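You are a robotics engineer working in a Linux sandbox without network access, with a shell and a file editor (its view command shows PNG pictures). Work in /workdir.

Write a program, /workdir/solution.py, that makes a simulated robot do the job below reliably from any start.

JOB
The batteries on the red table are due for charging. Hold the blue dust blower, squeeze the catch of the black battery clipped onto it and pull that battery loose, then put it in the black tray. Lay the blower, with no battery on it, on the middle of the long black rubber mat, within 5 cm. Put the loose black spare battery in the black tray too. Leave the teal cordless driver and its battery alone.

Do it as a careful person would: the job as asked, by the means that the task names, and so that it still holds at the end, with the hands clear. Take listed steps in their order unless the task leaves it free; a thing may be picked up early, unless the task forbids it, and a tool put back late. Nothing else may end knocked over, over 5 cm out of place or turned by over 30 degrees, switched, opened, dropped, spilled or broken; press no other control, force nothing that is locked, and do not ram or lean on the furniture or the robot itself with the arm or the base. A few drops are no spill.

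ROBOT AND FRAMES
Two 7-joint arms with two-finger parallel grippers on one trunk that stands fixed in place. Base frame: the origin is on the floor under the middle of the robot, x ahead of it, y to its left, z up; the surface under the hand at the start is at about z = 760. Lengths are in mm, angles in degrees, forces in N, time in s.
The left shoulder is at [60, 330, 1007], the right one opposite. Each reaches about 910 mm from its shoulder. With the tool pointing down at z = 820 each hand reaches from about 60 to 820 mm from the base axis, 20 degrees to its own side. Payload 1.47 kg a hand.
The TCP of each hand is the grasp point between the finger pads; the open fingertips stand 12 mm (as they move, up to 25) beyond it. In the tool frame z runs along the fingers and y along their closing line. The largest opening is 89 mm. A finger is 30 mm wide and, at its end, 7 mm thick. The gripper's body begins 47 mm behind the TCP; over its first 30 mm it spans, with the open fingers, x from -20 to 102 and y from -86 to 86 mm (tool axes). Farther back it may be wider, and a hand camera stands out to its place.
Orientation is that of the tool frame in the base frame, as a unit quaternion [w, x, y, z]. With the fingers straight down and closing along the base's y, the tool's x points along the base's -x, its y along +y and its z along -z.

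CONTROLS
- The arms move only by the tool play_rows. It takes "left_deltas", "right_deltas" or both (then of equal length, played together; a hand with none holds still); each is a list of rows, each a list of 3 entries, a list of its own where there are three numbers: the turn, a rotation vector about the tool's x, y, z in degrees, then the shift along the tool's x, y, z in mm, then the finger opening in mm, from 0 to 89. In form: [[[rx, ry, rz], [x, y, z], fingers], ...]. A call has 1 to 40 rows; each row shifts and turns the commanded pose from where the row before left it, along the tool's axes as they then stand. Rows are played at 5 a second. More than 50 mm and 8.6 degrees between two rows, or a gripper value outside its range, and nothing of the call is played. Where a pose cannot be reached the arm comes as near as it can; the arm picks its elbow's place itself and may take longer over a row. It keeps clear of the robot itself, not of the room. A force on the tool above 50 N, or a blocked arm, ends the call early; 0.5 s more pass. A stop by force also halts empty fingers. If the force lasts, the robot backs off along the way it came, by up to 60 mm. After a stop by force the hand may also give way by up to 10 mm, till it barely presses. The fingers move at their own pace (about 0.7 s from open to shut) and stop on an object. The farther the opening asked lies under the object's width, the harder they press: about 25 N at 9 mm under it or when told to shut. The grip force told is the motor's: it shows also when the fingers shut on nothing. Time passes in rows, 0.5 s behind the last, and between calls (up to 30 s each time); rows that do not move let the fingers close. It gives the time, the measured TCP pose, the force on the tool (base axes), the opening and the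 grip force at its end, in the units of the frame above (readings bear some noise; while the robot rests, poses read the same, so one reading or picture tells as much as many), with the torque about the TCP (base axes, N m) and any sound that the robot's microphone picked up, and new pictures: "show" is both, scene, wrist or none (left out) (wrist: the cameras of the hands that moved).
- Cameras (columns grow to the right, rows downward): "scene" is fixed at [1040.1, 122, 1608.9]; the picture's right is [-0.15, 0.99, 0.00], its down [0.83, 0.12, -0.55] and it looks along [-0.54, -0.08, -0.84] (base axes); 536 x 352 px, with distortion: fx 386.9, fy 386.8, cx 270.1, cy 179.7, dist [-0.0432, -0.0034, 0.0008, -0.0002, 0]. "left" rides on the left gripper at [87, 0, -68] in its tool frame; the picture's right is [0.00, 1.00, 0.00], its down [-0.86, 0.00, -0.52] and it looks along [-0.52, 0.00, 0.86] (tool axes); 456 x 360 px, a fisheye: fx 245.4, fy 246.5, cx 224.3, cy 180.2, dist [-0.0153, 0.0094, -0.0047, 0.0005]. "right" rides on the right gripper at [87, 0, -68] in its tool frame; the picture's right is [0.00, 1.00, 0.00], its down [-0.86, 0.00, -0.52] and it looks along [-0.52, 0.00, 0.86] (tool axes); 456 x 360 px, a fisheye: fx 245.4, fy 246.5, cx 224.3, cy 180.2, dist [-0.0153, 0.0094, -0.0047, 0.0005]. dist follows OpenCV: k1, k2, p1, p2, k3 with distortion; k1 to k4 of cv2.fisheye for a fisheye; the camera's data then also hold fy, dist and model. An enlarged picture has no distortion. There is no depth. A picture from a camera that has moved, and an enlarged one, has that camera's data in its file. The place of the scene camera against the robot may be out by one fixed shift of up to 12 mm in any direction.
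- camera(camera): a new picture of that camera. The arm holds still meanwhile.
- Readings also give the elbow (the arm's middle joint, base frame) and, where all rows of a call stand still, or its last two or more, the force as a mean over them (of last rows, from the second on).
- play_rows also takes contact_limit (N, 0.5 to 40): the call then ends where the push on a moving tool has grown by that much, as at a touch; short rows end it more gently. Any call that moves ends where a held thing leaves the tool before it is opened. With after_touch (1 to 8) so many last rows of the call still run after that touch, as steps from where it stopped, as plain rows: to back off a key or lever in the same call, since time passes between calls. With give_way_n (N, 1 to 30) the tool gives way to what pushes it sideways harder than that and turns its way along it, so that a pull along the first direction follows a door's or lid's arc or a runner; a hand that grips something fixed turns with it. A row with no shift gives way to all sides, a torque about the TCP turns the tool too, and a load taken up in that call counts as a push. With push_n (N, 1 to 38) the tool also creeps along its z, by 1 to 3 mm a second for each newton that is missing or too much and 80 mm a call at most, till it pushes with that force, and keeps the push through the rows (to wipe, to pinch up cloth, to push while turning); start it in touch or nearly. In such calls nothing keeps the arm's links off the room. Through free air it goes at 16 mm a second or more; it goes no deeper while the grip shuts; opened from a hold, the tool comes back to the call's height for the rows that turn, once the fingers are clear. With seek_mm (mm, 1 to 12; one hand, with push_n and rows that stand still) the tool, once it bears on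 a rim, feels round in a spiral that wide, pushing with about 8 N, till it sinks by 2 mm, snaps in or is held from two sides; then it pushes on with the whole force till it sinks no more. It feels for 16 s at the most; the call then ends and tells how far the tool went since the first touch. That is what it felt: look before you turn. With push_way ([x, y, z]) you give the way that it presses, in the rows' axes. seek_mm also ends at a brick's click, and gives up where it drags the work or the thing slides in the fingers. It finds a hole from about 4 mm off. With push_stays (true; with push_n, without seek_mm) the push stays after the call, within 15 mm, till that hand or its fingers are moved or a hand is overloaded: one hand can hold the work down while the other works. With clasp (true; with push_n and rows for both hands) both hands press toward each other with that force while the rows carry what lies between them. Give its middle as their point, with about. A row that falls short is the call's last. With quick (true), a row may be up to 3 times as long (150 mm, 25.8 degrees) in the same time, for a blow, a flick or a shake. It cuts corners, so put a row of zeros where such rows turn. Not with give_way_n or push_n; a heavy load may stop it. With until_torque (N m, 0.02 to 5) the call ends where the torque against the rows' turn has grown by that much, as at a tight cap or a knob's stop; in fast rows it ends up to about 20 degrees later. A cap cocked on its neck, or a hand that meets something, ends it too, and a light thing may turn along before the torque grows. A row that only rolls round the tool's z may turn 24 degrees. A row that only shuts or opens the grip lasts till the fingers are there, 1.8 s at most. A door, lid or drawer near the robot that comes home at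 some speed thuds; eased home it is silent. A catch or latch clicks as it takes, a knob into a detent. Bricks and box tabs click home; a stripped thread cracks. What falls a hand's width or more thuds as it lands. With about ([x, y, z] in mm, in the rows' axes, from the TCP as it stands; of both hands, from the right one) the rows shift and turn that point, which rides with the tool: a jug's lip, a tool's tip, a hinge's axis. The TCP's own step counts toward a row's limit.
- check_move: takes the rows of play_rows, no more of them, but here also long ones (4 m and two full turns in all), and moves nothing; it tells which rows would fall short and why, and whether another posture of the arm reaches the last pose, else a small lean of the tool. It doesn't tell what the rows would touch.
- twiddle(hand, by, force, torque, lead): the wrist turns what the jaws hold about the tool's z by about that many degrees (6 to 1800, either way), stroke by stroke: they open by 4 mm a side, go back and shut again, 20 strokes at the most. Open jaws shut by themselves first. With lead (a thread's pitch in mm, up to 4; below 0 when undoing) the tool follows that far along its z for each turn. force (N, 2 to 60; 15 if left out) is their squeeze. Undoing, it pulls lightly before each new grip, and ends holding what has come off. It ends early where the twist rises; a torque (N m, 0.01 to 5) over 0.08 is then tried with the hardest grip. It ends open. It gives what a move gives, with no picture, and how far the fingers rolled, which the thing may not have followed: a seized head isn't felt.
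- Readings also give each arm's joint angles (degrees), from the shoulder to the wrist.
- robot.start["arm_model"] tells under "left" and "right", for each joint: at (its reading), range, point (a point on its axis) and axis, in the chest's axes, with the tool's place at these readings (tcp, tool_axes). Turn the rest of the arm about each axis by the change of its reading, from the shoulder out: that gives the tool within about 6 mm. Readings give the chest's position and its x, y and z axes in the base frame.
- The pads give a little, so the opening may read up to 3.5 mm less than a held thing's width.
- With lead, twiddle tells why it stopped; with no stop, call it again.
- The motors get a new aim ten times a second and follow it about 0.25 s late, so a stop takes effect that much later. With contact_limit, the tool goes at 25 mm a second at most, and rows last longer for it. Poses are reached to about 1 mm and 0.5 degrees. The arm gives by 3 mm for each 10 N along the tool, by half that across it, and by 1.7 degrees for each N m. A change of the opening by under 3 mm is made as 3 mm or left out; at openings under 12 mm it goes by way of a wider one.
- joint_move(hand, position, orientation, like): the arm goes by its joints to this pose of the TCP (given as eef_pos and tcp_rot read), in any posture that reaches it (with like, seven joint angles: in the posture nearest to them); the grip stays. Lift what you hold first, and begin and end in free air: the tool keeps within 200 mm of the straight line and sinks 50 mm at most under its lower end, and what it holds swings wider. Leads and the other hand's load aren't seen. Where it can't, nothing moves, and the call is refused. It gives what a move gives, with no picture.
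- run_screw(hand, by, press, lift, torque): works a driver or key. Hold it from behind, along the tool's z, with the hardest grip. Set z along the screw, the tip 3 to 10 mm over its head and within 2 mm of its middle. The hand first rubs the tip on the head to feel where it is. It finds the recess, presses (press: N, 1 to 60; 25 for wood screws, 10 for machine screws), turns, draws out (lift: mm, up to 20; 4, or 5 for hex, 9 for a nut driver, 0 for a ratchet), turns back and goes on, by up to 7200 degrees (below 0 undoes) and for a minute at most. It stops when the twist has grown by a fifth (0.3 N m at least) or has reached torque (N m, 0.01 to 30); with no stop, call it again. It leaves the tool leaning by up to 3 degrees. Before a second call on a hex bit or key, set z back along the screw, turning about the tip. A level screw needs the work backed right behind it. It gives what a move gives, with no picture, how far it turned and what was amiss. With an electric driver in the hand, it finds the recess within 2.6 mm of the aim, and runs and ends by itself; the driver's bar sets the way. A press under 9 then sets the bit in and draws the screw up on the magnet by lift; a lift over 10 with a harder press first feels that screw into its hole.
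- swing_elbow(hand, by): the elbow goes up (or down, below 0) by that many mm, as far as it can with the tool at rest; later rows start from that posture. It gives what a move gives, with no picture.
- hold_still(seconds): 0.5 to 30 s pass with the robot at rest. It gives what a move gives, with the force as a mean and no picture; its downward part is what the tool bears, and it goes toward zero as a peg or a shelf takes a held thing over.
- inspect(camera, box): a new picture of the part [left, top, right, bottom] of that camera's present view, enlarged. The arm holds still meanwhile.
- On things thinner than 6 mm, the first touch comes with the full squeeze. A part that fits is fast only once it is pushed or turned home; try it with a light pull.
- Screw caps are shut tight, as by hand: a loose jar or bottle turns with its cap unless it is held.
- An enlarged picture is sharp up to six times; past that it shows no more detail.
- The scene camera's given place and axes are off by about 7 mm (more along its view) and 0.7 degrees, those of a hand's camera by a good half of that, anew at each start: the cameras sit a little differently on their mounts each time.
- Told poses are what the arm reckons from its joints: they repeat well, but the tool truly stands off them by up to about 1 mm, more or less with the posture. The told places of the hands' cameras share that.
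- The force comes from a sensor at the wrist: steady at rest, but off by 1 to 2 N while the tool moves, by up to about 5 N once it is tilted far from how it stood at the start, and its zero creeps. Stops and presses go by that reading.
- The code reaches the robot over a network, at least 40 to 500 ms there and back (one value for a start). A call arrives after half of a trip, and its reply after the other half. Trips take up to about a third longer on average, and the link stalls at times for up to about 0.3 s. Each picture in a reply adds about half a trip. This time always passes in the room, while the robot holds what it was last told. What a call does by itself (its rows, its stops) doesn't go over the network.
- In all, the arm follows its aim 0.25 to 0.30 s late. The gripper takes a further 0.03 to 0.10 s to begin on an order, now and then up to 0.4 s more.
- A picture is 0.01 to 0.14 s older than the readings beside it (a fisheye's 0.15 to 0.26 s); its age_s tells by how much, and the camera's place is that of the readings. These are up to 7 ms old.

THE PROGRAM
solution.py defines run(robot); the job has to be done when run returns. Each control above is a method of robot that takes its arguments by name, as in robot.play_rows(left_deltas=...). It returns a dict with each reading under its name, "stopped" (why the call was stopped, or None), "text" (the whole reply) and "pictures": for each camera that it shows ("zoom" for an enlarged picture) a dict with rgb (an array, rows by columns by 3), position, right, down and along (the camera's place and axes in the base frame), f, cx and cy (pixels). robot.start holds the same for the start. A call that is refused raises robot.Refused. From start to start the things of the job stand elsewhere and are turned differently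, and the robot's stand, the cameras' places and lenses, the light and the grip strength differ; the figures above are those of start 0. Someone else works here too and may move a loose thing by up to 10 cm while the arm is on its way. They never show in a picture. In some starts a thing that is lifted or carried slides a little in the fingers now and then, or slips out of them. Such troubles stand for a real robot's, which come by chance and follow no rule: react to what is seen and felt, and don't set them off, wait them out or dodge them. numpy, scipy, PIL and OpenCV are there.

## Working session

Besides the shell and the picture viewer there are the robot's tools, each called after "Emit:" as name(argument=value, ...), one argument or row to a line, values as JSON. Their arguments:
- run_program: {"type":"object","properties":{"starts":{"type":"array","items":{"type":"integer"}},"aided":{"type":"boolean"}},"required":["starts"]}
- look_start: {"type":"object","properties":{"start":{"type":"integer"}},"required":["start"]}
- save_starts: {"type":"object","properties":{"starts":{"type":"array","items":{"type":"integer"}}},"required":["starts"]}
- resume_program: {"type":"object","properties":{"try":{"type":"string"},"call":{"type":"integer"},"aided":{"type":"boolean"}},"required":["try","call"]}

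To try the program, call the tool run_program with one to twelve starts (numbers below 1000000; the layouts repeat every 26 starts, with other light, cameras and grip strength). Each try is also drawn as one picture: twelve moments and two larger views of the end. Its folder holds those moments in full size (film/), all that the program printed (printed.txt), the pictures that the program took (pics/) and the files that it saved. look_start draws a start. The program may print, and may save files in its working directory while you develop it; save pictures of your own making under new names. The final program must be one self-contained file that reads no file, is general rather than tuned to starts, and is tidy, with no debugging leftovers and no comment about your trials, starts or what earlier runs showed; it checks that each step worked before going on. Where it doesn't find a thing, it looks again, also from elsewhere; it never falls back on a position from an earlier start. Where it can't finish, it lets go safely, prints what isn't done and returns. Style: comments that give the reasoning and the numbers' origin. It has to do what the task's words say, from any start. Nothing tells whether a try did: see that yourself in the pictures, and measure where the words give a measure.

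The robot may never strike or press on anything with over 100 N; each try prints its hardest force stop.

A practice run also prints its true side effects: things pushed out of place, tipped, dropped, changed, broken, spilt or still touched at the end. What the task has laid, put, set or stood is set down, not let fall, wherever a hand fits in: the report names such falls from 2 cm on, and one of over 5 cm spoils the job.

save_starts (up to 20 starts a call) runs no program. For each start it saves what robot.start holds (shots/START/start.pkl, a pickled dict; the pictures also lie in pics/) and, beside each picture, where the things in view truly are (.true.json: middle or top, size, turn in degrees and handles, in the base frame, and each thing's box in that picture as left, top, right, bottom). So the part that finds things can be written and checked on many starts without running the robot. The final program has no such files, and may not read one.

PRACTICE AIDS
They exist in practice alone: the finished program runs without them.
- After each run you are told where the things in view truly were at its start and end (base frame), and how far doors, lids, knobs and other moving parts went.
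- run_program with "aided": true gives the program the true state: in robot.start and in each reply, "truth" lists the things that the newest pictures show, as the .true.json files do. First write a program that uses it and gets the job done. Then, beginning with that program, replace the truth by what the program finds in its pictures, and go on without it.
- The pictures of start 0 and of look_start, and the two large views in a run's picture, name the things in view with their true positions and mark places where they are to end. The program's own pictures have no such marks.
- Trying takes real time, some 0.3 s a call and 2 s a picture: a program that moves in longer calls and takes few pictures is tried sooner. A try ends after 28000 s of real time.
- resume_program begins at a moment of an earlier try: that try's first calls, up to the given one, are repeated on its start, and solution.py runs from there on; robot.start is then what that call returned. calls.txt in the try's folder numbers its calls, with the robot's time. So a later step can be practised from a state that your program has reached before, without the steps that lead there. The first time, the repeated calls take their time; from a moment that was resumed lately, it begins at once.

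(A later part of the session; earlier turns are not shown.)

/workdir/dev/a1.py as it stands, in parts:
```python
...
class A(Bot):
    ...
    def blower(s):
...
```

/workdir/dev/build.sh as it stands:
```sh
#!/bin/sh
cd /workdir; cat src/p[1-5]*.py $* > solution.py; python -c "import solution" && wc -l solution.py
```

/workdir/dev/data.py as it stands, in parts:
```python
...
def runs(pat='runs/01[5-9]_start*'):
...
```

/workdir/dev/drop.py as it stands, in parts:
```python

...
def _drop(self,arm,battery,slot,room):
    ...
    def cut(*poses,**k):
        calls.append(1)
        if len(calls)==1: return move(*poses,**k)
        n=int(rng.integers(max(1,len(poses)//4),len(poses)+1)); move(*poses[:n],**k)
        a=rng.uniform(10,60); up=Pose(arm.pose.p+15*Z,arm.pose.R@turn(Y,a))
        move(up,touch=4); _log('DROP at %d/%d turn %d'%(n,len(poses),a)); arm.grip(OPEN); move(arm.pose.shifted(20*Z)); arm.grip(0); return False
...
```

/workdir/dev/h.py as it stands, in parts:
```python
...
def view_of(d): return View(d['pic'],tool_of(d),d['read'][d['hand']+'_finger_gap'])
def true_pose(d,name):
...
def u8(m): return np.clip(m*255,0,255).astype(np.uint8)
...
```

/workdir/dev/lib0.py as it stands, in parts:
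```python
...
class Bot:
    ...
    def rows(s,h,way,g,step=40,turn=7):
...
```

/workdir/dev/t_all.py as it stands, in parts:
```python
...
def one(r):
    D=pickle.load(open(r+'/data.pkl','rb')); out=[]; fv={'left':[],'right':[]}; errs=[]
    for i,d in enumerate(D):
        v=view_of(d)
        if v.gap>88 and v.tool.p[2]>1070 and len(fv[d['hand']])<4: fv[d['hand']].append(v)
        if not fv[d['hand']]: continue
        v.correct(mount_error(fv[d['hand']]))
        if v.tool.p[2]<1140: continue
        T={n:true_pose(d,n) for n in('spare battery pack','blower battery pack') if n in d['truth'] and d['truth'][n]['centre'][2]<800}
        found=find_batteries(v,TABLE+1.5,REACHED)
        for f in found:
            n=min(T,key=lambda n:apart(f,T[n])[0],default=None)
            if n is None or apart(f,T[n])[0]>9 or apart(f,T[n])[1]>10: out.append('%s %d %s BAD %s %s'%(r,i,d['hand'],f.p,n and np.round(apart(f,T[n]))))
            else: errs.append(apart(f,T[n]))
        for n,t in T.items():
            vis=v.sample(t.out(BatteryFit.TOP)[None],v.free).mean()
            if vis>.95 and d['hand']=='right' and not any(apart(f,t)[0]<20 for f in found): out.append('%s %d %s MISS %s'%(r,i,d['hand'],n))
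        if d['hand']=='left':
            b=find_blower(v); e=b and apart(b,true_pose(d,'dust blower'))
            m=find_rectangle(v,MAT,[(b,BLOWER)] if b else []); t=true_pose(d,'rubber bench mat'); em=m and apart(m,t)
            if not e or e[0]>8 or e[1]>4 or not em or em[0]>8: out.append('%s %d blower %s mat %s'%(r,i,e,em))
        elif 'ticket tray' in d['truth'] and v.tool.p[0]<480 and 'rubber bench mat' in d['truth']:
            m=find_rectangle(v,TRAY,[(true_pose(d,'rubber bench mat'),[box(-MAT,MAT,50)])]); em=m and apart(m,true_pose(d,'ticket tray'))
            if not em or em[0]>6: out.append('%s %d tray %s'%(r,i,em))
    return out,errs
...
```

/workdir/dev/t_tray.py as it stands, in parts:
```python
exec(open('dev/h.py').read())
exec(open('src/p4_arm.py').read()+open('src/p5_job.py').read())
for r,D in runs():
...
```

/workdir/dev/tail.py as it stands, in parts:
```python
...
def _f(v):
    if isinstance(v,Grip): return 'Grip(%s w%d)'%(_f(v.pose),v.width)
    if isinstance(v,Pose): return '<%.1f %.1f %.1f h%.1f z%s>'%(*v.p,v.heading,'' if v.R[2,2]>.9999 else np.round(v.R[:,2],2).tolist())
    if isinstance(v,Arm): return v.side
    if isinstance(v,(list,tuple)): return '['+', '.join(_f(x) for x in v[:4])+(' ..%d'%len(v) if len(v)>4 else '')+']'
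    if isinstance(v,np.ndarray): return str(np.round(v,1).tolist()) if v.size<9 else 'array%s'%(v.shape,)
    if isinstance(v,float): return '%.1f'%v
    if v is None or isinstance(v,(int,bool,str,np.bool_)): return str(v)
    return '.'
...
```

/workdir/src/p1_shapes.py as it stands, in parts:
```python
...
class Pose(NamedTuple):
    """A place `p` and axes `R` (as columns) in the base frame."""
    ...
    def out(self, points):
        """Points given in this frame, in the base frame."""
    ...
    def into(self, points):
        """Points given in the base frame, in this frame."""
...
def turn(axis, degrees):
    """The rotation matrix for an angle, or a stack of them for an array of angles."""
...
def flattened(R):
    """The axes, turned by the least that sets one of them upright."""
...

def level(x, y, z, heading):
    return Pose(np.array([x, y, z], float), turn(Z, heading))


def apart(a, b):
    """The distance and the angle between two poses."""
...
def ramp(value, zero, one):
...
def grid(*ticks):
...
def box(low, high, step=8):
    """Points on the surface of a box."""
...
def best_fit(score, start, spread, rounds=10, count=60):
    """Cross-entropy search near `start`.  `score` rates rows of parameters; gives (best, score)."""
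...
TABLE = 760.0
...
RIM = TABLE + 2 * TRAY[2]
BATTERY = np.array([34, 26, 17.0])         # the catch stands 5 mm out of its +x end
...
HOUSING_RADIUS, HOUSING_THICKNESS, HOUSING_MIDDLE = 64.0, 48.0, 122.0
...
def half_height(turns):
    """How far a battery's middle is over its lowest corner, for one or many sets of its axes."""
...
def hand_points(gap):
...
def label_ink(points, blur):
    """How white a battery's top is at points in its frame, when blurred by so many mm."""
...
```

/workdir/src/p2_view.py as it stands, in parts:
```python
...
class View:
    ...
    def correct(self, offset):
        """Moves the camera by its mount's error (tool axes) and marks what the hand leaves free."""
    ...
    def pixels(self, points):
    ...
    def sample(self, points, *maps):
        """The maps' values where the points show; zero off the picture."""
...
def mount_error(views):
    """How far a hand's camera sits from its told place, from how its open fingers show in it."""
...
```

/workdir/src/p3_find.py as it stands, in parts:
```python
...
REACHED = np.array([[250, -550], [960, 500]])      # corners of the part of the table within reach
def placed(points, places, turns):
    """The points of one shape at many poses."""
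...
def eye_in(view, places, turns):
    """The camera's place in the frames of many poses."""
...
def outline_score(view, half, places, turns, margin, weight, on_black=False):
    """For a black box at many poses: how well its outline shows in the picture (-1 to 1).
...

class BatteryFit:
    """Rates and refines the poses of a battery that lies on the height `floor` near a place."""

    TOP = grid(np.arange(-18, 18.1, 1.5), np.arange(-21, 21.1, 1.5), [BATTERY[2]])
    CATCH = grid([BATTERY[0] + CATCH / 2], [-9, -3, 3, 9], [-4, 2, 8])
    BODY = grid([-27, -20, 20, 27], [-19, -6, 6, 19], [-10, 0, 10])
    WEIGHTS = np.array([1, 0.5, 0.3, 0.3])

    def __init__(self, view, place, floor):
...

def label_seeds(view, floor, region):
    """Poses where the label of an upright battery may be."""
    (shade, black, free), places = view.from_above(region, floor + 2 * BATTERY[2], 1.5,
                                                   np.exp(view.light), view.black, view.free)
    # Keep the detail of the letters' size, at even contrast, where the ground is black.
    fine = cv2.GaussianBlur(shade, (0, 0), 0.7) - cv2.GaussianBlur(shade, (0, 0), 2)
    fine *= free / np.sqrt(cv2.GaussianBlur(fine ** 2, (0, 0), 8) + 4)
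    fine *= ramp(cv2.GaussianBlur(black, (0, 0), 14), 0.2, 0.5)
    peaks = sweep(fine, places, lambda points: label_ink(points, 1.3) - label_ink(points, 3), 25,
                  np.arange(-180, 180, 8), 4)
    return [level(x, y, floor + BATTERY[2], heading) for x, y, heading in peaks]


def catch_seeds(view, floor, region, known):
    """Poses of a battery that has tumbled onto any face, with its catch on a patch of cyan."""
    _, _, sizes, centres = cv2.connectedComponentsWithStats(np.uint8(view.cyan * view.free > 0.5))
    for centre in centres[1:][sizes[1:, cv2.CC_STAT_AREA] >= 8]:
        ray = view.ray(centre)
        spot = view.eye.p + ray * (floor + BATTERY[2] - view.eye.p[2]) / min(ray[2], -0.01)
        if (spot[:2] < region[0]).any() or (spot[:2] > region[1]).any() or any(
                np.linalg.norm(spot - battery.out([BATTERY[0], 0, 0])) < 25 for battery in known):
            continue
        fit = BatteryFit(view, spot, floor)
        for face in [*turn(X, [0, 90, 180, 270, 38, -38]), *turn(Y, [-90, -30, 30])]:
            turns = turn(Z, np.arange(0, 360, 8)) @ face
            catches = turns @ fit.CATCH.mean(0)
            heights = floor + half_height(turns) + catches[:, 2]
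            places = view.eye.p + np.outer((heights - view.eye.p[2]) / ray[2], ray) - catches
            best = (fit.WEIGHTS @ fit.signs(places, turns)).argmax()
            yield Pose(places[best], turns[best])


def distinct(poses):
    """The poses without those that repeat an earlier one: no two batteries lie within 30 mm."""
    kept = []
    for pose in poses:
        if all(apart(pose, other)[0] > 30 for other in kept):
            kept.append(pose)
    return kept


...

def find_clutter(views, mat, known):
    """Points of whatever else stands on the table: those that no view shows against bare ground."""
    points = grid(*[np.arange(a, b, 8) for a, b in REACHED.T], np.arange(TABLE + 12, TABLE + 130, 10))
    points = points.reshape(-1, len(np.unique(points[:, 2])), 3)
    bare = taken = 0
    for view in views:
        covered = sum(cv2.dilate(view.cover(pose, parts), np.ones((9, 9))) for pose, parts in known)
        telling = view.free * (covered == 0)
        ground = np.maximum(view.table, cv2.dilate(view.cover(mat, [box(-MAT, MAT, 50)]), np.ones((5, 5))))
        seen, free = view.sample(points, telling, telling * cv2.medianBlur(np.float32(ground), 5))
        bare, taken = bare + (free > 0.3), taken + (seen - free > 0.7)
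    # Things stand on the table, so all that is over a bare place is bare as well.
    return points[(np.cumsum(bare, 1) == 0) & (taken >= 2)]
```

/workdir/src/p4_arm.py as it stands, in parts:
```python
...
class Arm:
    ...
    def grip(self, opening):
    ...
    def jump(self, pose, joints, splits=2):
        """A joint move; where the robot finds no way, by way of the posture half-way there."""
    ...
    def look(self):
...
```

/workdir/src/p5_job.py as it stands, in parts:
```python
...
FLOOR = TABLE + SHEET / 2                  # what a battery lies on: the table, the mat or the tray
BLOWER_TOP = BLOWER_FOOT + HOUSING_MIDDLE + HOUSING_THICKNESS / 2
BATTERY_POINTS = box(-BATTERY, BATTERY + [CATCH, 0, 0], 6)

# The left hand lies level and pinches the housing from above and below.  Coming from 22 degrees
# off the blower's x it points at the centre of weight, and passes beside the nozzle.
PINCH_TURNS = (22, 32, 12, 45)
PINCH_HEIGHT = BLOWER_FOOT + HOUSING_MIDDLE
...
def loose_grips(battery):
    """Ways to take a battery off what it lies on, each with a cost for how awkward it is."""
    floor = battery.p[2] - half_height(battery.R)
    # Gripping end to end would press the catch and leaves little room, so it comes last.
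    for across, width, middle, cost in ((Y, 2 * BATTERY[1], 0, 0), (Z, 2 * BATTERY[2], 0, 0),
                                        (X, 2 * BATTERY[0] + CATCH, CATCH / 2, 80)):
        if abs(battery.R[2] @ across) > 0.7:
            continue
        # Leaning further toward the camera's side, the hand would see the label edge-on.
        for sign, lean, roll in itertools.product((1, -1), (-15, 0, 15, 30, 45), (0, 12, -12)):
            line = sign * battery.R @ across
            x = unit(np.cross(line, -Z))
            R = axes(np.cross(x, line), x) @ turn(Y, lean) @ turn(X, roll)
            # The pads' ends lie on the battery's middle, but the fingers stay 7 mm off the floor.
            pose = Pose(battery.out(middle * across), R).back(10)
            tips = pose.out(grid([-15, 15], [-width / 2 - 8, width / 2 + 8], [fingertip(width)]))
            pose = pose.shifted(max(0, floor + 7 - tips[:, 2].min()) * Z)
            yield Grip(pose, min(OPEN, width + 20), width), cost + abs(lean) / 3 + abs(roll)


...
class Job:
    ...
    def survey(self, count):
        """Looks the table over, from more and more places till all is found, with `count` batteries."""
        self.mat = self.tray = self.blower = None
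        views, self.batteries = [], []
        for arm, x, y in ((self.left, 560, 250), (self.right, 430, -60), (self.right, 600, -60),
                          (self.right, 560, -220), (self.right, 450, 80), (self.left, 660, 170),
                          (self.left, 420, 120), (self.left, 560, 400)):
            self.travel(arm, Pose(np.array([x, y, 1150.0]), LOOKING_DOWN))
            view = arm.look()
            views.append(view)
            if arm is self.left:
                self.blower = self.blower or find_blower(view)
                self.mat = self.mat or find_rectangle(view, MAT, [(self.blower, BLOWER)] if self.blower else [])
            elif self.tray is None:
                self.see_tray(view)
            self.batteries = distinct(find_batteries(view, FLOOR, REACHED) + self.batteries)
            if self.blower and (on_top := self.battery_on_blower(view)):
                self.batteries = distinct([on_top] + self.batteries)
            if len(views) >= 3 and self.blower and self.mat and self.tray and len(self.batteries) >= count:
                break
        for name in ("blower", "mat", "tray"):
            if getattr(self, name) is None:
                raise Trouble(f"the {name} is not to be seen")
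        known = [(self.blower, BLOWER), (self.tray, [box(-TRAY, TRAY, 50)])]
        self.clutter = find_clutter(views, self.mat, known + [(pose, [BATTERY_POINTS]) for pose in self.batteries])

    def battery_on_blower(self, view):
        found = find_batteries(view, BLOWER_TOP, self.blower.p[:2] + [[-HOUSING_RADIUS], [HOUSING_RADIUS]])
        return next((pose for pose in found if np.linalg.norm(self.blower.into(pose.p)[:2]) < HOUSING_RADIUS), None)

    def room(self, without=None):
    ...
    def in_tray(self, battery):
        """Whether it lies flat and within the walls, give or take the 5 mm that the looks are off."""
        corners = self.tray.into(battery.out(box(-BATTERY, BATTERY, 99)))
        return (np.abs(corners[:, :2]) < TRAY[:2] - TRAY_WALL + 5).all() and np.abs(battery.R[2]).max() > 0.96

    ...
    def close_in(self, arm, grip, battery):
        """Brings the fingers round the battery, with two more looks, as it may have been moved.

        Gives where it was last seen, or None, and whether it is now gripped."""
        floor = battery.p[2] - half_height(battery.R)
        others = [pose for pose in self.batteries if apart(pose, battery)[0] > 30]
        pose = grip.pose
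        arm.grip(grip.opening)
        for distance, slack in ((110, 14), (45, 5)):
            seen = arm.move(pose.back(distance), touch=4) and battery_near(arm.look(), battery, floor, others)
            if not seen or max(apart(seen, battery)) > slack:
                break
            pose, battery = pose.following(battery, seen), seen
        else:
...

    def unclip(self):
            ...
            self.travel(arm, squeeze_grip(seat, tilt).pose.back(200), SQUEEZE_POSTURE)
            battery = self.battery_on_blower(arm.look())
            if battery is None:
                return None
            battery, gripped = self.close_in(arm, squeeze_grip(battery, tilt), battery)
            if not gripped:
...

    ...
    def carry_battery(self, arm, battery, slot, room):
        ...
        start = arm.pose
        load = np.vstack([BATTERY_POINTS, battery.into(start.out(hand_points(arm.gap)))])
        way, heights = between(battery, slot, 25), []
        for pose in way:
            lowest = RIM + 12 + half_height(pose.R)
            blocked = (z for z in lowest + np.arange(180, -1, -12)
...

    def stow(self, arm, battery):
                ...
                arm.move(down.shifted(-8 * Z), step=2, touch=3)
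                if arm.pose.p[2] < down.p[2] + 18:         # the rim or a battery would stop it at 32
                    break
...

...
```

```bash
cd /workdir; python - <<'E'
def sub(f,a,b):
    s=open(f).read(); assert s.count(a)==1,(f,a,s.count(a)); open(f,'w').write(s.replace(a,b))
F='src/p3_find.py'; J='src/p5_job.py'
s=open(F).read()
a=s.index('class BatteryFit:'); b=s.index('def label_seeds')
s=s[:a]+'''class Sighting(NamedTuple):
    """A battery in a picture.  With its label there is no doubt about the face that it lies on."""
    labelled: bool
    score: float
    pose: Pose


class BatteryFit:
    """Rates and refines the poses of a battery that lies on the height `floor` near a place."""

    TOP = grid(np.arange(-18, 18.1, 1.5), np.arange(-21, 21.1, 1.5), [BATTERY[2]])
    CATCH = grid([BATTERY[0] + CATCH / 2], [-9, -3, 3, 9], [-4, 2, 8])
    BODY = grid([-27, -20, 20, 27], [-19, -6, 6, 19], [-10, 0, 10])
    WEIGHTS = np.array([1.5, 0.7, 0.3, 0.3])

    def __init__(self, view, place, floor):
        self.view, self.floor = view, floor
        self.pixel = np.linalg.norm(place - view.eye.p) / view.FOCAL       # mm that a pixel spans
        self.shades = cv2.GaussianBlur(np.exp(view.light), (0, 0), 0.8 / self.pixel)
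        self.ink = label_ink(self.TOP, math.hypot(0.8, 0.8 * self.pixel))

    def signs(self, places, turns):
        """What the label, the outline, the catch and the black body each say for the poses."""
        view, eye = self.view, eye_in(self.view, places, turns)
        shade, free = view.sample(placed(self.TOP, places, turns), self.shades, view.free)
        shade, ink = (v - (v * free).sum(1, keepdims=True) / free.sum(1, keepdims=True).clip(1)
                      for v in (shade, self.ink))
        match = (shade * ink * free).sum(1) / np.sqrt(((shade ** 2 + 25) * free).sum(1)
                                                      * (ink ** 2).sum(1) + 1e-9)
        # The label matches by 0.9; a fan's white hub, the nearest thing to it, by 0.75 at most.
        # Where it faces the camera, a poor match speaks against the pose.
        facing = (eye[:, 0, 2] - BATTERY[2]) / np.linalg.norm(eye[:, 0], axis=1)
        label = (match - 0.6) * ramp(facing, 0.15, 0.35)

        # The edges are rounded, which takes 1.3 mm off the outline.
        outline = outline_score(view, BATTERY - 1.3, places, turns, 1.5 * self.pixel + 0.5, view.free, True)

        # The catch is hidden where the line of sight passes through the battery's end face.
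        sight = eye - self.CATCH
        at_face = self.CATCH + sight * (CATCH / 2) / (-sight[..., :1]).clip(1e-3)
        shows = (np.abs(at_face[..., 1:]) > BATTERY[1:] - 1).any(2)
        cyan, free = view.sample(placed(self.CATCH, places, turns), view.cyan, view.free)
        return np.array([label, outline, (shows * free * (1.4 * cyan - 0.4)).mean(1),
                         view.sample(placed(self.BODY, places, turns), view.black).mean(1)])

    def refine(self, guess, spread, tilt=0):
        """The best pose near `guess`, tilted against it only if `tilt` is given; and its signs."""
        def poses(rows):
            turns = Rotation.from_rotvec(rows[:, 2:], degrees=True).as_matrix() @ guess.R
            return np.column_stack([rows[:, :2], self.floor + half_height(turns)]), turns

        best, _ = best_fit(lambda rows: self.WEIGHTS @ self.signs(*poses(rows)), [*guess.p[:2], 0, 0, 0],
                           [spread, spread, tilt, tilt, 1.5 * spread], 14 if tilt else 9, 120)
        places, turns = poses(best[None])
        return Pose(places[0], turns[0]), self.signs(places, turns)[:, 0]

    def confirm(self, guess, expected=False):
        """The battery near `guess`, or None.  An unexpected one must show its label or its catch."""
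        pose, signs = self.refine(Pose(guess.p, flattened(guess.R)), 4)
        if signs[0] < 0.27 and lean(guess.R) > 20:
            leaning, others = self.refine(guess, 4, tilt=6)
            if self.WEIGHTS @ (others - signs) > 0.1 and lean(leaning.R) > 20:
                pose, signs = leaning, others
        label, outline, catch, body = signs
        shaped = label > -0.05 and outline > 0.55 and body > 0.8 and catch > (-0.1 if expected else 0.3)
        return Sighting(label > 0.22, self.WEIGHTS @ signs, pose) if label > 0.22 or shaped else None


'''+s[b:]
a=s.index('def distinct(poses):'); b=s.index('def find_clutter')
s=s[:a]+'''def distinct(sightings):
    """The batteries' poses, the surest first.  Sightings within 45 mm are of one battery."""
    kept = []
    for *_, pose in sorted(sightings, key=lambda sighting: sighting[:2], reverse=True):
        if all(apart(pose, other)[0] > 45 for other in kept):
            kept.append(pose)
    return kept


def find_batteries(view, floor, region):
    """Sightings of the batteries in a region that lie on the height `floor`."""
    def confirmed(seeds):
        return list(filter(None, (BatteryFit(view, seed.p, floor).confirm(seed) for seed in seeds)))

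    found = confirmed(label_seeds(view, floor, region))
    return found + confirmed(catch_seeds(view, floor, region, [seen.pose for seen in found if seen.labelled]))


def battery_near(view, guess, floor, others=()):
    """The battery at `guess`, else the nearest within the 10 cm that it may have been moved; or None."""
    seen = BatteryFit(view, guess.p, floor).confirm(guess, expected=True)
    if seen and seen.labelled:
        return seen.pose
    found = distinct(find_batteries(view, floor, guess.p[:2] + [[-130], [130]]) + ([seen] if seen else []))
    return min((pose for pose in found if all(apart(pose, other)[0] > 45 for other in others)),
               key=lambda pose: apart(pose, guess)[0], default=None)


'''+s[b:]
s=s.replace('''    """Poses of a battery that has tumbled onto any face, with its catch on a patch of cyan."""
''','''    """Poses of a battery that has tumbled, with its catch on a patch of cyan.

    It may lie on any face, or lean on the tray's rim or its fellow by one end or one side."""
''')
open(F,'w').write(s)
sub('src/p1_shapes.py','''def level(x, y''','''def lean(R):
    """How far the most upright of the axes is from upright."""
    return math.degrees(math.acos(min(1, np.abs(R[2]).max())))


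def level(x, y''')
sub(J,"and np.abs(battery.R[2]).max() > 0.96","and lean(battery.R) < 15")
sub(J,"for sign, lean, roll in","for sign, pitch, roll in")
sub(J,"@ turn(Y, lean) @","@ turn(Y, pitch) @")
sub(J,"abs(lean) / 3","abs(pitch) / 3")
sub(J,"views, self.batteries = [], []","views, sightings = [], []")
sub(J,"""            self.batteries = distinct(find_batteries(view, FLOOR, REACHED) + self.batteries)
            if self.blower and (on_top := self.battery_on_blower(view)):
                self.batteries = distinct([on_top] + self.batteries)
""","""            # Near looks place a battery best, so they count for more.
            sightings += [seen._replace(score=seen.score - apart(seen.pose, view.eye)[0] / 400)
                          for seen in find_batteries(view, FLOOR, REACHED) + self.on_blower(view)]
            self.batteries = distinct(sightings)[:2]
""")
sub(J,"""    def battery_on_blower(self, view):
        found = find_batteries(view, BLOWER_TOP, self.blower.p[:2] + [[-HOUSING_RADIUS], [HOUSING_RADIUS]])
        return next((pose for pose in found if np.linalg.norm(self.blower.into(pose.p)[:2]) < HOUSING_RADIUS), None)
""","""    def on_blower(self, view):
        \"\"\"Sightings of a battery on the blower's top.\"\"\"
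        if self.blower is None:
            return []
        found = find_batteries(view, BLOWER_TOP, self.blower.p[:2] + [[-HOUSING_RADIUS], [HOUSING_RADIUS]])
        return [seen for seen in found if np.linalg.norm(self.blower.into(seen.pose.p)[:2]) < HOUSING_RADIUS]
""")
sub(J,"""            battery = self.battery_on_blower(arm.look())
            if battery is None:
                return None
""","""            found = distinct(self.on_blower(arm.look()))
            if not found:
                return None
            battery = found[0]
""")
sub(J,"if apart(pose, battery)[0] > 30]","if apart(pose, battery)[0] > 45]")
sub(J,"""        load = np.vstack([BATTERY_POINTS, battery.into(start.out(hand_points(arm.gap)))])
""","""        load = np.vstack([BATTERY_POINTS, BATTERY_POINTS - SLIDE * Z @ battery.R,
                          battery.into(start.out(hand_points(arm.gap)))])
""")
sub(J,"lowest = RIM + 12 + half_height(pose.R)","lowest = RIM + 11 + SLIDE + half_height(pose.R)")
sub(J,"BATTERY_POINTS = box(-BATTERY, BATTERY + [CATCH, 0, 0], 6)\n","""BATTERY_POINTS = box(-BATTERY, BATTERY + [CATCH, 0, 0], 6)
# A battery can slide this far down the pads and still be held.  The gap doesn't tell of it, and
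# the tray is too light to be felt, so every carry leaves room for it.
SLIDE = 22.0
""")
sub(J,"if arm.pose.p[2] < down.p[2] + 18:         # the rim","if arm.pose.p[2] < down.p[2] + SLIDE + 3:  # the rim")
sub('dev/tail.py',"    if isinstance(v,Pose): return","    if isinstance(v,Sighting): return '%s%.2f%s'%('L' if v.labelled else 'u',v.score,_f(v.pose))\n    if isinstance(v,Pose): return")
sub('dev/t_all.py',"found=find_batteries(v,TABLE+1.5,REACHED)","found=distinct(find_batteries(v,TABLE+1.5,REACHED))")
E
cat > dev/t_tum.py <<'E'
exec(open('dev/h.py').read())
np.set_printoptions(precision=2)
ims=[]
for pat,i,n in eval(sys.argv[1]):
    r,D=next(runs(pat)); d=D[i] if isinstance(i,int) else [x for x in D if x['tag']==i[1] and x['hand']==i[0]][0]
    v=view_of(d); v.correct(mount_error([x for x in map(view_of,[e for e in D if e['hand']==d['hand']][:3]) if x.gap>88][:2])); t=true_pose(d,n+' battery pack'); T=d['truth'][n+' battery pack']; print(pat,i,T['centre'],T['yaw']+90,T['tilt'])
    t0=time.time(); S=find_batteries(v,761.5,REACHED); t0=time.time()-t0
    S=sorted([s for s in S if apart(s.pose,t)[0]<60],key=lambda s:-s.score)
    c=v.pixels(t.p); K=4
    half=int(60/(np.linalg.norm(t.p-v.eye.p)/245))
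    im=cv2.resize(cv2.getRectSubPix(u8(np.exp(v.light)/200),(2*half,2*half),tuple(c)),(280,280),interpolation=cv2.INTER_CUBIC); im=np.dstack([im]*3); K=140/half
    for s,col in zip(S,((0,255,0),(0,0,255))):
        p=s.pose; print('   ',s.labelled,'%.2f'%s.score,p.p,'h%.0f'%p.heading,p.R[2],BatteryFit(v,p.p,761.5).signs(p.p[None],p.R[None])[:,0],'%.1fs'%t0)
        h=cv2.convexHull(np.int32((v.pixels(p.out(box(-BATTERY,BATTERY,99)))-c+half)*K)); cv2.polylines(im,[h],True,col,1)
    ims.append(im)
while len(ims)%5: ims.append(0*im)
cv2.imwrite('dev/m.png',np.vstack([np.hstack(ims[i:i+5]) for i in range(0,len(ims),5)]))
E
python dev/t_tum.py "[('runs/020_start0',i,'blower') for i in (8,9,10,11,15)]+[('runs/020_start8',i,'blower') for i in (8,9,10)]+[('runs/017_start22',('right','final'),'spare')]"
```

```text
runs/020_start0 8 [513.0, 11.0, 777.0] 121.0 180
runs/020_start0 9 [513.0, 11.0, 777.0] 121.0 180
runs/020_start0 10 [513.0, 11.0, 777.0] 121.0 180
    False 1.18 [512.64  11.86 778.5 ] h-58 [-0. -0. -1.] [-0.    0.83  1.    1.  ] 3.1s
    False 1.06 [521.32  14.66 787.5 ] h-62 [0. 1. 0.] [-0.    0.67  0.99  1.  ] 3.1s
runs/020_start0 11 [513.0, 11.0, 777.0] 121.0 180
runs/020_start0 15 [513.0, 11.0, 777.0] 121.0 180
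    False 1.10 [515.16   9.71 778.5 ] h-59 [ 0.  0. -1.] [-0.    0.78  1.    0.82] 2.1s
runs/020_start8 8 [427.0, -186.0, 789.0] -33.0 90
    False 1.18 [ 420.38 -155.58  794.76] h-8 [-0.09  0.71  0.7 ] [-0.    0.85  0.97  0.98] 3.0s
runs/020_start8 9 [427.0, -186.0, 789.0] -33.0 90
    False 1.14 [ 425.45 -182.09  787.5 ] h30 [0. 1. 0.] [-0.    0.78  1.    0.97] 3.1s
    False 1.06 [ 420.95 -164.28  793.49] h14 [-0.04  0.92  0.39] [-0.    0.67  1.    0.98] 3.1s
runs/020_start8 10 [427.0, -186.0, 789.0] -33.0 90
runs/017_start22 ('right', 'final') [537.0, -157.0, 796.0] 90.0 33
    True 1.10 [ 534.67 -157.05  794.49] h91 [0.53 0.02 0.84] [0.27 0.31 1.   0.59] 3.2s
    True 1.09 [ 535.05 -157.37  794.18] h93 [0.54 0.   0.84] [0.25 0.33 1.   0.61] 3.2s
```

View /workdir/dev/m.png

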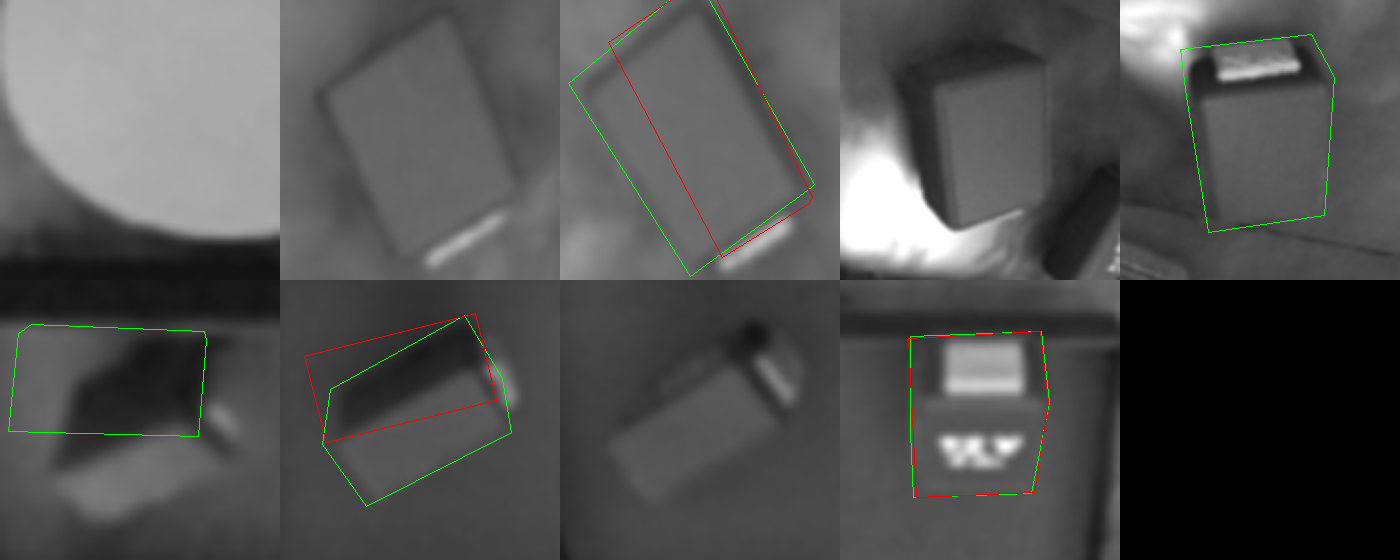

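```bash
cd /workdir; sed -i 's/a=rng.uniform(10,60); up=Pose(arm.pose.p+15\*Z,arm.pose.R@turn(Y,a))/a=rng.uniform(0,45); up=Pose(arm.pose.p+8*Z,arm.pose.R@turn(Y,a)@turn(X,rng.uniform(-30,30)))/; s/max(1,len(poses)\/\/4),len(poses)+1)/1,len(poses)*4\/\/5+1)/' dev/drop.py; dev/build.sh dev/tail.py dev/drop.py
cat > dev/dl.sh <<'E'
#!/bin/sh
# compact story of a run
grep -v "mount_error\|find_clutter\|jump(\|find_batteries(909\|find_blower\|find_rect\|grip(\|> \|LOOK\|in_tray\|STOP stopped in row.*as much" $1/log.txt | grep "TRUTH.*\(battery\|tray\)\|DROP\|choose_grip\|close_in =\|stow =\|STOP\|Trace\|Error\|REFUSED" | sed -E 's/^ +//; s/TRUTH (.)[a-z ]*\[([-0-9]+).0, ([-0-9]+).0, ([0-9]+).0\] h([-0-9]+).0 tilt([0-9]+)/\1(\2,\3,\4 h\5 t\6)/; s/ cpu.*//; s/\.[0-9] / /g; s/close_in = /ci/' | tr '\n' ' '; echo
E
chmod +x dev/dl.sh
```

```text
1252 solution.py
```

Emit:
run_program(
  starts=[0,7,8,9,10,11],
  aided=true,
)

```text
start 0: the program ran to its end; ended at 416 s after 165 calls; force stops 0; side effects: none; picture: runs/021_start0/film.png
truly, at the start (base frame, mm): dust blower middle [700.0, 214.0, 836.0], turned -98.0 degrees; blower battery pack middle [750.0, 171.0, 926.0], turned -98.0 degrees; ticket tray top [470.0, -170.0, 763.0], turned -90.0 degrees; rubber bench mat middle [585.0, 165.0, 761.0], turned -86.0 degrees; spare battery pack middle [623.0, -22.0, 777.0], turned -6.0 degrees; ticket tray middle [470.0, -170.0, 777.0], turned -90.0 degrees; spare battery pack release catch middle [627.0, 14.0, 778.0], turned to -0.0 degrees (shut 0.0, open 14.0); dust blower trigger middle [750.0, 254.0, 836.0], slid to -0.0 (shut 0.0, open 5.0); blower battery pack release catch middle [787.0, 166.0, 927.0], turned to -0.0 degrees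 (shut 0.0, open 14.0); axial fan middle [510.0, -370.0, 771.0], turned -75.0 degrees
truly, at the end (base frame, mm): dust blower middle [574.0, 186.0, 836.0], turned -106.0 degrees; blower battery pack middle [423.0, -173.0, 780.0], turned -107.0 degrees; ticket tray top [469.0, -170.0, 763.0], turned -90.0 degrees; rubber bench mat middle [586.0, 165.0, 761.0], turned -86.0 degrees; spare battery pack middle [531.0, -168.0, 780.0], turned -3.0 degrees; axial fan middle [510.0, -370.0, 771.0], turned -75.0 degrees; loose lamp door middle [450.0, -503.0, 770.0], turned -94.0 degrees; dust blower trigger middle [629.0, 219.0, 836.0], slid to -0.0 (shut 0.0, open 5.0); blower battery pack release catch middle [458.0, -184.0, 781.0], turned to -0.0 degrees (shut 0.0, open 14.0); ticket tray middle [469.0, -170.0, 777.0], turned -90.0 degrees; white lamp carton middle [450.0, -630.0, 788.0], turned -94.0 degrees; main board middle [650.0, -440.0, 767.0], turned -10.0 degrees
truly, parts that move: spare battery pack release catch turns from 0 (shut) to 14 (open) degrees: -0 at the start, -0 to 2.7 on the way, -0 at the end; dust blower trigger slides from 0 (shut) to 5 (open) mm: -0 at the start, -0 to -0 on the way, -0 at the end; blower battery pack release catch turns from 0 (shut) to 14 (open) degrees: -0 at the start, -0 to 13.8 on the way, -0 at the end

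start 7: the program ran to its end; ended at 463 s after 190 calls; force stops 0; side effects: none; picture: runs/021_start7/film.png
truly, at the start (base frame, mm): dust blower middle [750.0, 214.0, 836.0], turned -98.0 degrees; blower battery pack middle [800.0, 171.0, 926.0], turned -98.0 degrees; ticket tray top [520.0, -170.0, 763.0], turned -90.0 degrees; rubber bench mat middle [635.0, 165.0, 761.0], turned -86.0 degrees; spare battery pack middle [727.0, 15.0, 777.0], turned 56.0 degrees; ticket tray middle [520.0, -170.0, 777.0], turned -90.0 degrees; spare battery pack release catch middle [697.0, 36.0, 778.0], turned to -0.0 degrees (shut 0.0, open 14.0)
truly, at the end (base frame, mm): dust blower middle [621.0, 185.0, 836.0], turned -104.0 degrees; blower battery pack middle [475.0, -176.0, 780.0], turned -107.0 degrees; ticket tray top [520.0, -170.0, 763.0], turned -90.0 degrees; rubber bench mat middle [636.0, 166.0, 761.0], turned -86.0 degrees; spare battery pack middle [583.0, -173.0, 780.0], turned 91.0 degrees; axial fan middle [560.0, -370.0, 771.0], turned -75.0 degrees; loose lamp door middle [500.0, -503.0, 770.0], turned -94.0 degrees; blower battery pack release catch middle [510.0, -187.0, 781.0], turned to -0.0 degrees (shut 0.0, open 14.0); dust blower trigger middle [675.0, 220.0, 836.0], slid to -0.0 (shut 0.0, open 5.0); spare battery pack release catch middle [546.0, -173.0, 781.0], turned to -0.0 degrees (shut 0.0, open 14.0); ticket tray middle [520.0, -170.0, 777.0], turned -90.0 degrees; white lamp carton middle [500.0, -630.0, 788.0], turned -94.0 degrees
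truly, parts that move: spare battery pack release catch turns from 0 (shut) to 14 (open) degrees: -0 at the start, -0 to 2.7 on the way, -0 at the end; blower battery pack release catch turns from 0 (shut) to 14 (open) degrees: -0 at the start, -0 to 14 on the way, -0 at the end; dust blower trigger slides from 0 (shut) to 5 (open) mm: -0 at the start, -0 to -0 on the way, -0 at the end

start 8: the program ran to its end; ended at 989 s after 368 calls; force stops 0; side effects: none; picture: runs/021_start8/film.png
truly, at the start (base frame, mm): dust blower middle [700.0, 164.0, 836.0], turned -98.0 degrees; blower battery pack middle [750.0, 121.0, 926.0], turned -98.0 degrees; ticket tray top [470.0, -220.0, 763.0], turned -90.0 degrees; rubber bench mat middle [585.0, 115.0, 761.0], turned -86.0 degrees; spare battery pack middle [475.0, -36.0, 777.0], turned -60.0 degrees; ticket tray middle [470.0, -220.0, 777.0], turned -90.0 degrees; spare battery pack release catch middle [507.0, -18.0, 778.0], turned to -0.0 degrees (shut 0.0, open 14.0)
truly, at the end (base frame, mm): dust blower middle [568.0, 129.0, 836.0], turned -100.0 degrees; blower battery pack middle [410.0, -221.0, 789.0], turned -15.0 degrees; ticket tray top [469.0, -229.0, 763.0], turned -91.0 degrees; rubber bench mat middle [585.0, 115.0, 761.0], turned -86.0 degrees; spare battery pack middle [514.0, -79.0, 786.0], turned 5.0 degrees; axial fan middle [510.0, -420.0, 771.0], turned -75.0 degrees; blower battery pack release catch middle [447.0, -218.0, 789.0], turned to -0.0 degrees (shut 0.0, open 14.0); ticket tray middle [469.0, -229.0, 777.0], turned -91.0 degrees; loose lamp door middle [450.0, -553.0, 770.0], turned -94.0 degrees; dust blower trigger middle [619.0, 168.0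, 836.0], slid to -0.0 (shut 0.0, open 5.0)
truly, parts that move: spare battery pack release catch turns from 0 (shut) to 14 (open) degrees: -0 at the start, -0 to -0 on the way, -0 at the end; blower battery pack release catch turns from 0 (shut) to 14 (open) degrees: -0 at the start, -0 to 14 on the way, -0 at the end; dust blower trigger slides from 0 (shut) to 5 (open) mm: -0 at the start, -0 to -0 on the way, -0 at the end
Stopped, as a battery can't be brought into the tray.  Not done: the spare battery put in the tray; a last check that the blower still lies in place.

start 9: the program ran to its end; ended at 540 s after 191 calls; force stops 0; side effects: none; picture: runs/021_start9/film.png
truly, at the start (base frame, mm): dust blower middle [650.0, 214.0, 836.0], turned -98.0 degrees; blower battery pack middle [700.0, 171.0, 926.0], turned -98.0 degrees; ticket tray top [420.0, -170.0, 763.0], turned -90.0 degrees; rubber bench mat middle [535.0, 165.0, 761.0], turned -86.0 degrees; spare battery pack middle [540.0, -15.0, 777.0], turned 119.0 degrees; ticket tray middle [420.0, -170.0, 777.0], turned -90.0 degrees; spare battery pack release catch middle [508.0, -33.0, 778.0], turned to -0.0 degrees (shut 0.0, open 14.0); blower battery pack release catch middle [737.0, 166.0, 927.0], turned to -0.0 degrees (shut 0.0, open 14.0)
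truly, at the end (base frame, mm): dust blower middle [459.0, 168.0, 836.0], turned -103.0 degrees; blower battery pack middle [454.0, -35.0, 786.0], turned 3.0 degrees; ticket tray top [420.0, -170.0, 763.0], turned -90.0 degrees; rubber bench mat middle [535.0, 165.0, 761.0], turned -86.0 degrees; spare battery pack middle [540.0, -15.0, 777.0], turned 119.0 degrees; dust blower trigger middle [512.0, 204.0, 836.0], slid to -0.0 (shut 0.0, open 5.0); axial fan middle [460.0, -370.0, 771.0], turned -75.0 degrees; loose lamp door middle [400.0, -503.0, 770.0], turned -94.0 degrees; main board middle [600.0, -440.0, 767.0], turned -10.0 degrees; ticket tray middle [420.0, -170.0, 777.0], turned -90.0 degrees; white lamp carton middle [400.0, -630.0, 788.0], turned -94.0 degrees
truly, parts that move: spare battery pack release catch turns from 0 (shut) to 14 (open) degrees: -0 at the start, -0 to -0 on the way, -0 at the end; blower battery pack release catch turns from 0 (shut) to 14 (open) degrees: -0 at the start, -0 to 13.6 on the way, -0 at the end; dust blower trigger slides from 0 (shut) to 5 (open) mm: -0 at the start, -0 to -0 on the way, -0 at the end
Stopped, as a battery can't be brought into the tray.  Not done: the blower's battery pulled off and put in the tray; the blower laid on the middle of the mat; the spare battery put in the tray; a last check that the blower still lies in place.

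start 10: the program ran to its end; ended at 568 s after 195 calls; force stops 0; side effects: none; picture: runs/021_start10/film.png
truly, at the start (base frame, mm): dust blower middle [700.0, 214.0, 836.0], turned -98.0 degrees; blower battery pack middle [750.0, 171.0, 926.0], turned -98.0 degrees; ticket tray top [470.0, -170.0, 763.0], turned -90.0 degrees; rubber bench mat middle [585.0, 165.0, 761.0], turned -86.0 degrees; spare battery pack middle [712.0, 3.0, 777.0], turned 138.0 degrees; ticket tray middle [470.0, -170.0, 777.0], turned -90.0 degrees; spare battery pack release catch middle [688.0, -25.0, 778.0], turned to -0.0 degrees (shut 0.0, open 14.0)
truly, at the end (base frame, mm): dust blower middle [568.0, 183.0, 836.0], turned -103.0 degrees; blower battery pack middle [513.0, -170.0, 780.0], turned 20.0 degrees; ticket tray top [470.0, -170.0, 763.0], turned -90.0 degrees; rubber bench mat middle [585.0, 165.0, 761.0], turned -86.0 degrees; spare battery pack middle [425.0, -170.0, 780.0], turned 92.0 degrees; axial fan middle [510.0, -370.0, 771.0], turned -75.0 degrees; dust blower trigger middle [622.0, 219.0, 836.0], slid to -0.0 (shut 0.0, open 5.0); loose lamp door middle [450.0, -503.0, 770.0], turned -94.0 degrees; blower battery pack release catch middle [525.0, -205.0, 779.0], turned to -0.0 degrees (shut 0.0, open 14.0); spare battery pack release catch middle [388.0, -172.0, 781.0], turned to -0.0 degrees (shut 0.0, open 14.0); ticket tray middle [470.0, -170.0, 777.0], turned -90.0 degrees; white lamp carton middle [450.0, -630.0, 788.0], turned -94.0 degrees; main board middle [650.0, -440.0, 767.0], turned -10.0 degrees
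truly, parts that move: spare battery pack release catch turns from 0 (shut) to 14 (open) degrees: -0 at the start, -0 to -0 on the way, -0 at the end; blower battery pack release catch turns from 0 (shut) to 14 (open) degrees: -0 at the start, -0 to 13.5 on the way, -0 at the end; dust blower trigger slides from 0 (shut) to 5 (open) mm: -0 at the start, -0 to -0 on the way, -0 at the end

start 11: the program ran to its end; ended at 767 s after 248 calls; force stops 0; side effects: none; picture: runs/021_start11/film.png
truly, at the start (base frame, mm): dust blower middle [700.0, 214.0, 836.0], turned -98.0 degrees; blower battery pack middle [750.0, 171.0, 926.0], turned -98.0 degrees; ticket tray top [470.0, -170.0, 763.0], turned -90.0 degrees; rubber bench mat middle [585.0, 165.0, 761.0], turned -86.0 degrees; spare battery pack middle [565.0, -8.0, 777.0], turned -1.0 degrees; ticket tray middle [470.0, -170.0, 777.0], turned -90.0 degrees; spare battery pack release catch middle [566.0, 29.0, 778.0], turned to -0.0 degrees (shut 0.0, open 14.0); blower battery pack release catch middle [787.0, 166.0, 927.0], turned to -0.0 degrees (shut 0.0, open 14.0); dust blower trigger middle [750.0, 254.0, 836.0], slid to -0.0 (shut 0.0, open 5.0); axial fan middle [510.0, -370.0, 771.0], turned -75.0 degrees
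truly, at the end (base frame, mm): dust blower middle [509.0, 163.0, 836.0], turned -105.0 degrees; blower battery pack middle [479.0, -43.0, 786.0], turned 5.0 degrees; ticket tray top [470.0, -171.0, 763.0], turned -90.0 degrees; rubber bench mat middle [585.0, 165.0, 761.0], turned -86.0 degrees; spare battery pack middle [565.0, -8.0, 777.0], turned -1.0 degrees; dust blower trigger middle [564.0, 197.0, 836.0], slid to -0.0 (shut 0.0, open 5.0); axial fan middle [510.0, -370.0, 771.0], turned -75.0 degrees; loose lamp door middle [450.0, -503.0, 770.0], turned -94.0 degrees; ticket tray middle [470.0, -171.0, 777.0], turned -90.0 degrees; white lamp carton middle [450.0, -630.0, 788.0], turned -94.0 degrees; main board middle [650.0, -440.0, 767.0], turned -10.0 degrees
truly, parts that move: spare battery pack release catch turns from 0 (shut) to 14 (open) degrees: -0 at the start, -0 to -0 on the way, -0 at the end; blower battery pack release catch turns from 0 (shut) to 14 (open) degrees: -0 at the start, -0 to 14 on the way, -0 at the end; dust blower trigger slides from 0 (shut) to 5 (open) mm: -0 at the start, -0 to -0 on the way, -0 at the end
Stopped, as a battery can't be brought into the tray.  Not done: the blower's battery pulled off and put in the tray; the blower laid on the middle of the mat; the spare battery put in the tray; a last check that the blower still lies in place.
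```

```bash
cd /workdir; wc -l src/*.py solution.py; for s in 9 11; do echo "== $s"; dev/dl.sh runs/021_start$s | cut -c1-2600; done
```

```text
   211 src/p1_shapes.py
    99 src/p2_view.py
   250 src/p3_find.py
   167 src/p4_arm.py
   447 src/p5_job.py
  1252 solution.py
  2426 total
== 9
b(700,171,926 h-8 t0) s(540,-15,777 h209 t0) t(420,-170,777 h0 t0) b(702,171,940 h-8 t0) b(653,160,942 h-9 t0) b(602,147,940 h-10 t0) b(555,133,941 h-12 t0) b(506,122,941 h-12 t0) b(506,122,927 h-13 t0) ci[<505 122 926 h-12 z>, True] b(508,121,945 h-13 t0) b(507,122,972 h-13 t0) b(420,-74,845 h-13 t0) b(424,-69,854 h-24 t23) DROP at 10/15 turn 23 b(454,-35,786 h93 t90) stow = False ci[<451 -42 787 h-5 z[-0.1, -1.0, -0.0]>, False] ci[None, False] ci[<453 -42 787 h-3 z[-0.07, -1.0, -0.0]>, False] ci[None, False] ci[<452 -43 787 h-4 z[-0.08, -1.0, -0.0]>, False] ci[None, False] ci[<452 -39 787 h-18 z[-0.32, -0.95, 0.0]>, False] ci[None, False] ci[<452 -38 787 h-17 z[-0.3, -0.95, 0.0]>, False] ci[None, False] ci[<452 -42 787 h-4 z[-0.07, -1.0, -0.0]>, False] ci[None, False] 
== 11
b(750,171,926 h-8 t0) s(565,-8,777 h89 t0) t(470,-170,777 h0 t0) REFUSED joint_move it found no way there; nothing moved b(753,173,939 h-8 t0) b(706,158,934 h-9 t5) b(705,157,929 h-9 t4) b(697,153,926 h-7 t0) b(700,154,937 h-7 t1) b(664,136,930 h-10 t13) b(664,138,930 h-8 t12) b(644,135,928 h-5 t4) b(627,136,926 h-4 t0) b(629,137,940 h-4 t0) b(592,126,940 h-9 t0) b(553,115,940 h-15 t1) b(554,115,927 h-15 t0) ci[<554 115 926 h-14 z>, True] b(557,115,945 h-15 t0) b(556,115,972 h-15 t0) b(556,115,1001 h-15 t0) b(467,-75,843 h-16 t4) b(471,-65,855 h-23 t34) DROP at 10/15 turn 31 b(479,-43,786 h95 t90) stow = False ci[None, False] ci[<472 -49 778 h2 z[-0.0, 0.0, -1.0]>, False] ci[<478 -42 787 h-2 z[0.04, 1.0, 0.0]>,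 False] ci[None, False] ci[<472 -50 778 h1 z[0.0, 0.0, -1.0]>, False] ci[<479 -41 787 h-2 z[-0.05, -1.0, -0.0]>, False] ci[<472 -50 778 h3 z[-0.0, 0.0, -1.0]>, False] ci[<472 -49 778 h2 z[-0.0, 0.0, -1.0]>, False] ci[<478 -42 787 h-1 z[0.03, 1.0, 0.0]>, False] ci[<478 -42 787 h-2 z[-0.04, -1.0, 0.0]>, False] ci[<472 -50 778 h2 z[-0.0, 0.0, -1.0]>, False] ci[<478 -42 787 h-2 z[0.04, 1.0, 0.0]>, False] ci[<472 -50 778 h2 z[-0.0, 0.0, -1.0]>, False] ci[<472 -49 778 h1 z[0.0, 0.0, -1.0]>, False] ci[<478 -41 787 h-2 z[0.04, 1.0, 0.0]>, False] ci[<471 -50 778 h1 z[0.0, 0.0, -1.0]>, False] 
```

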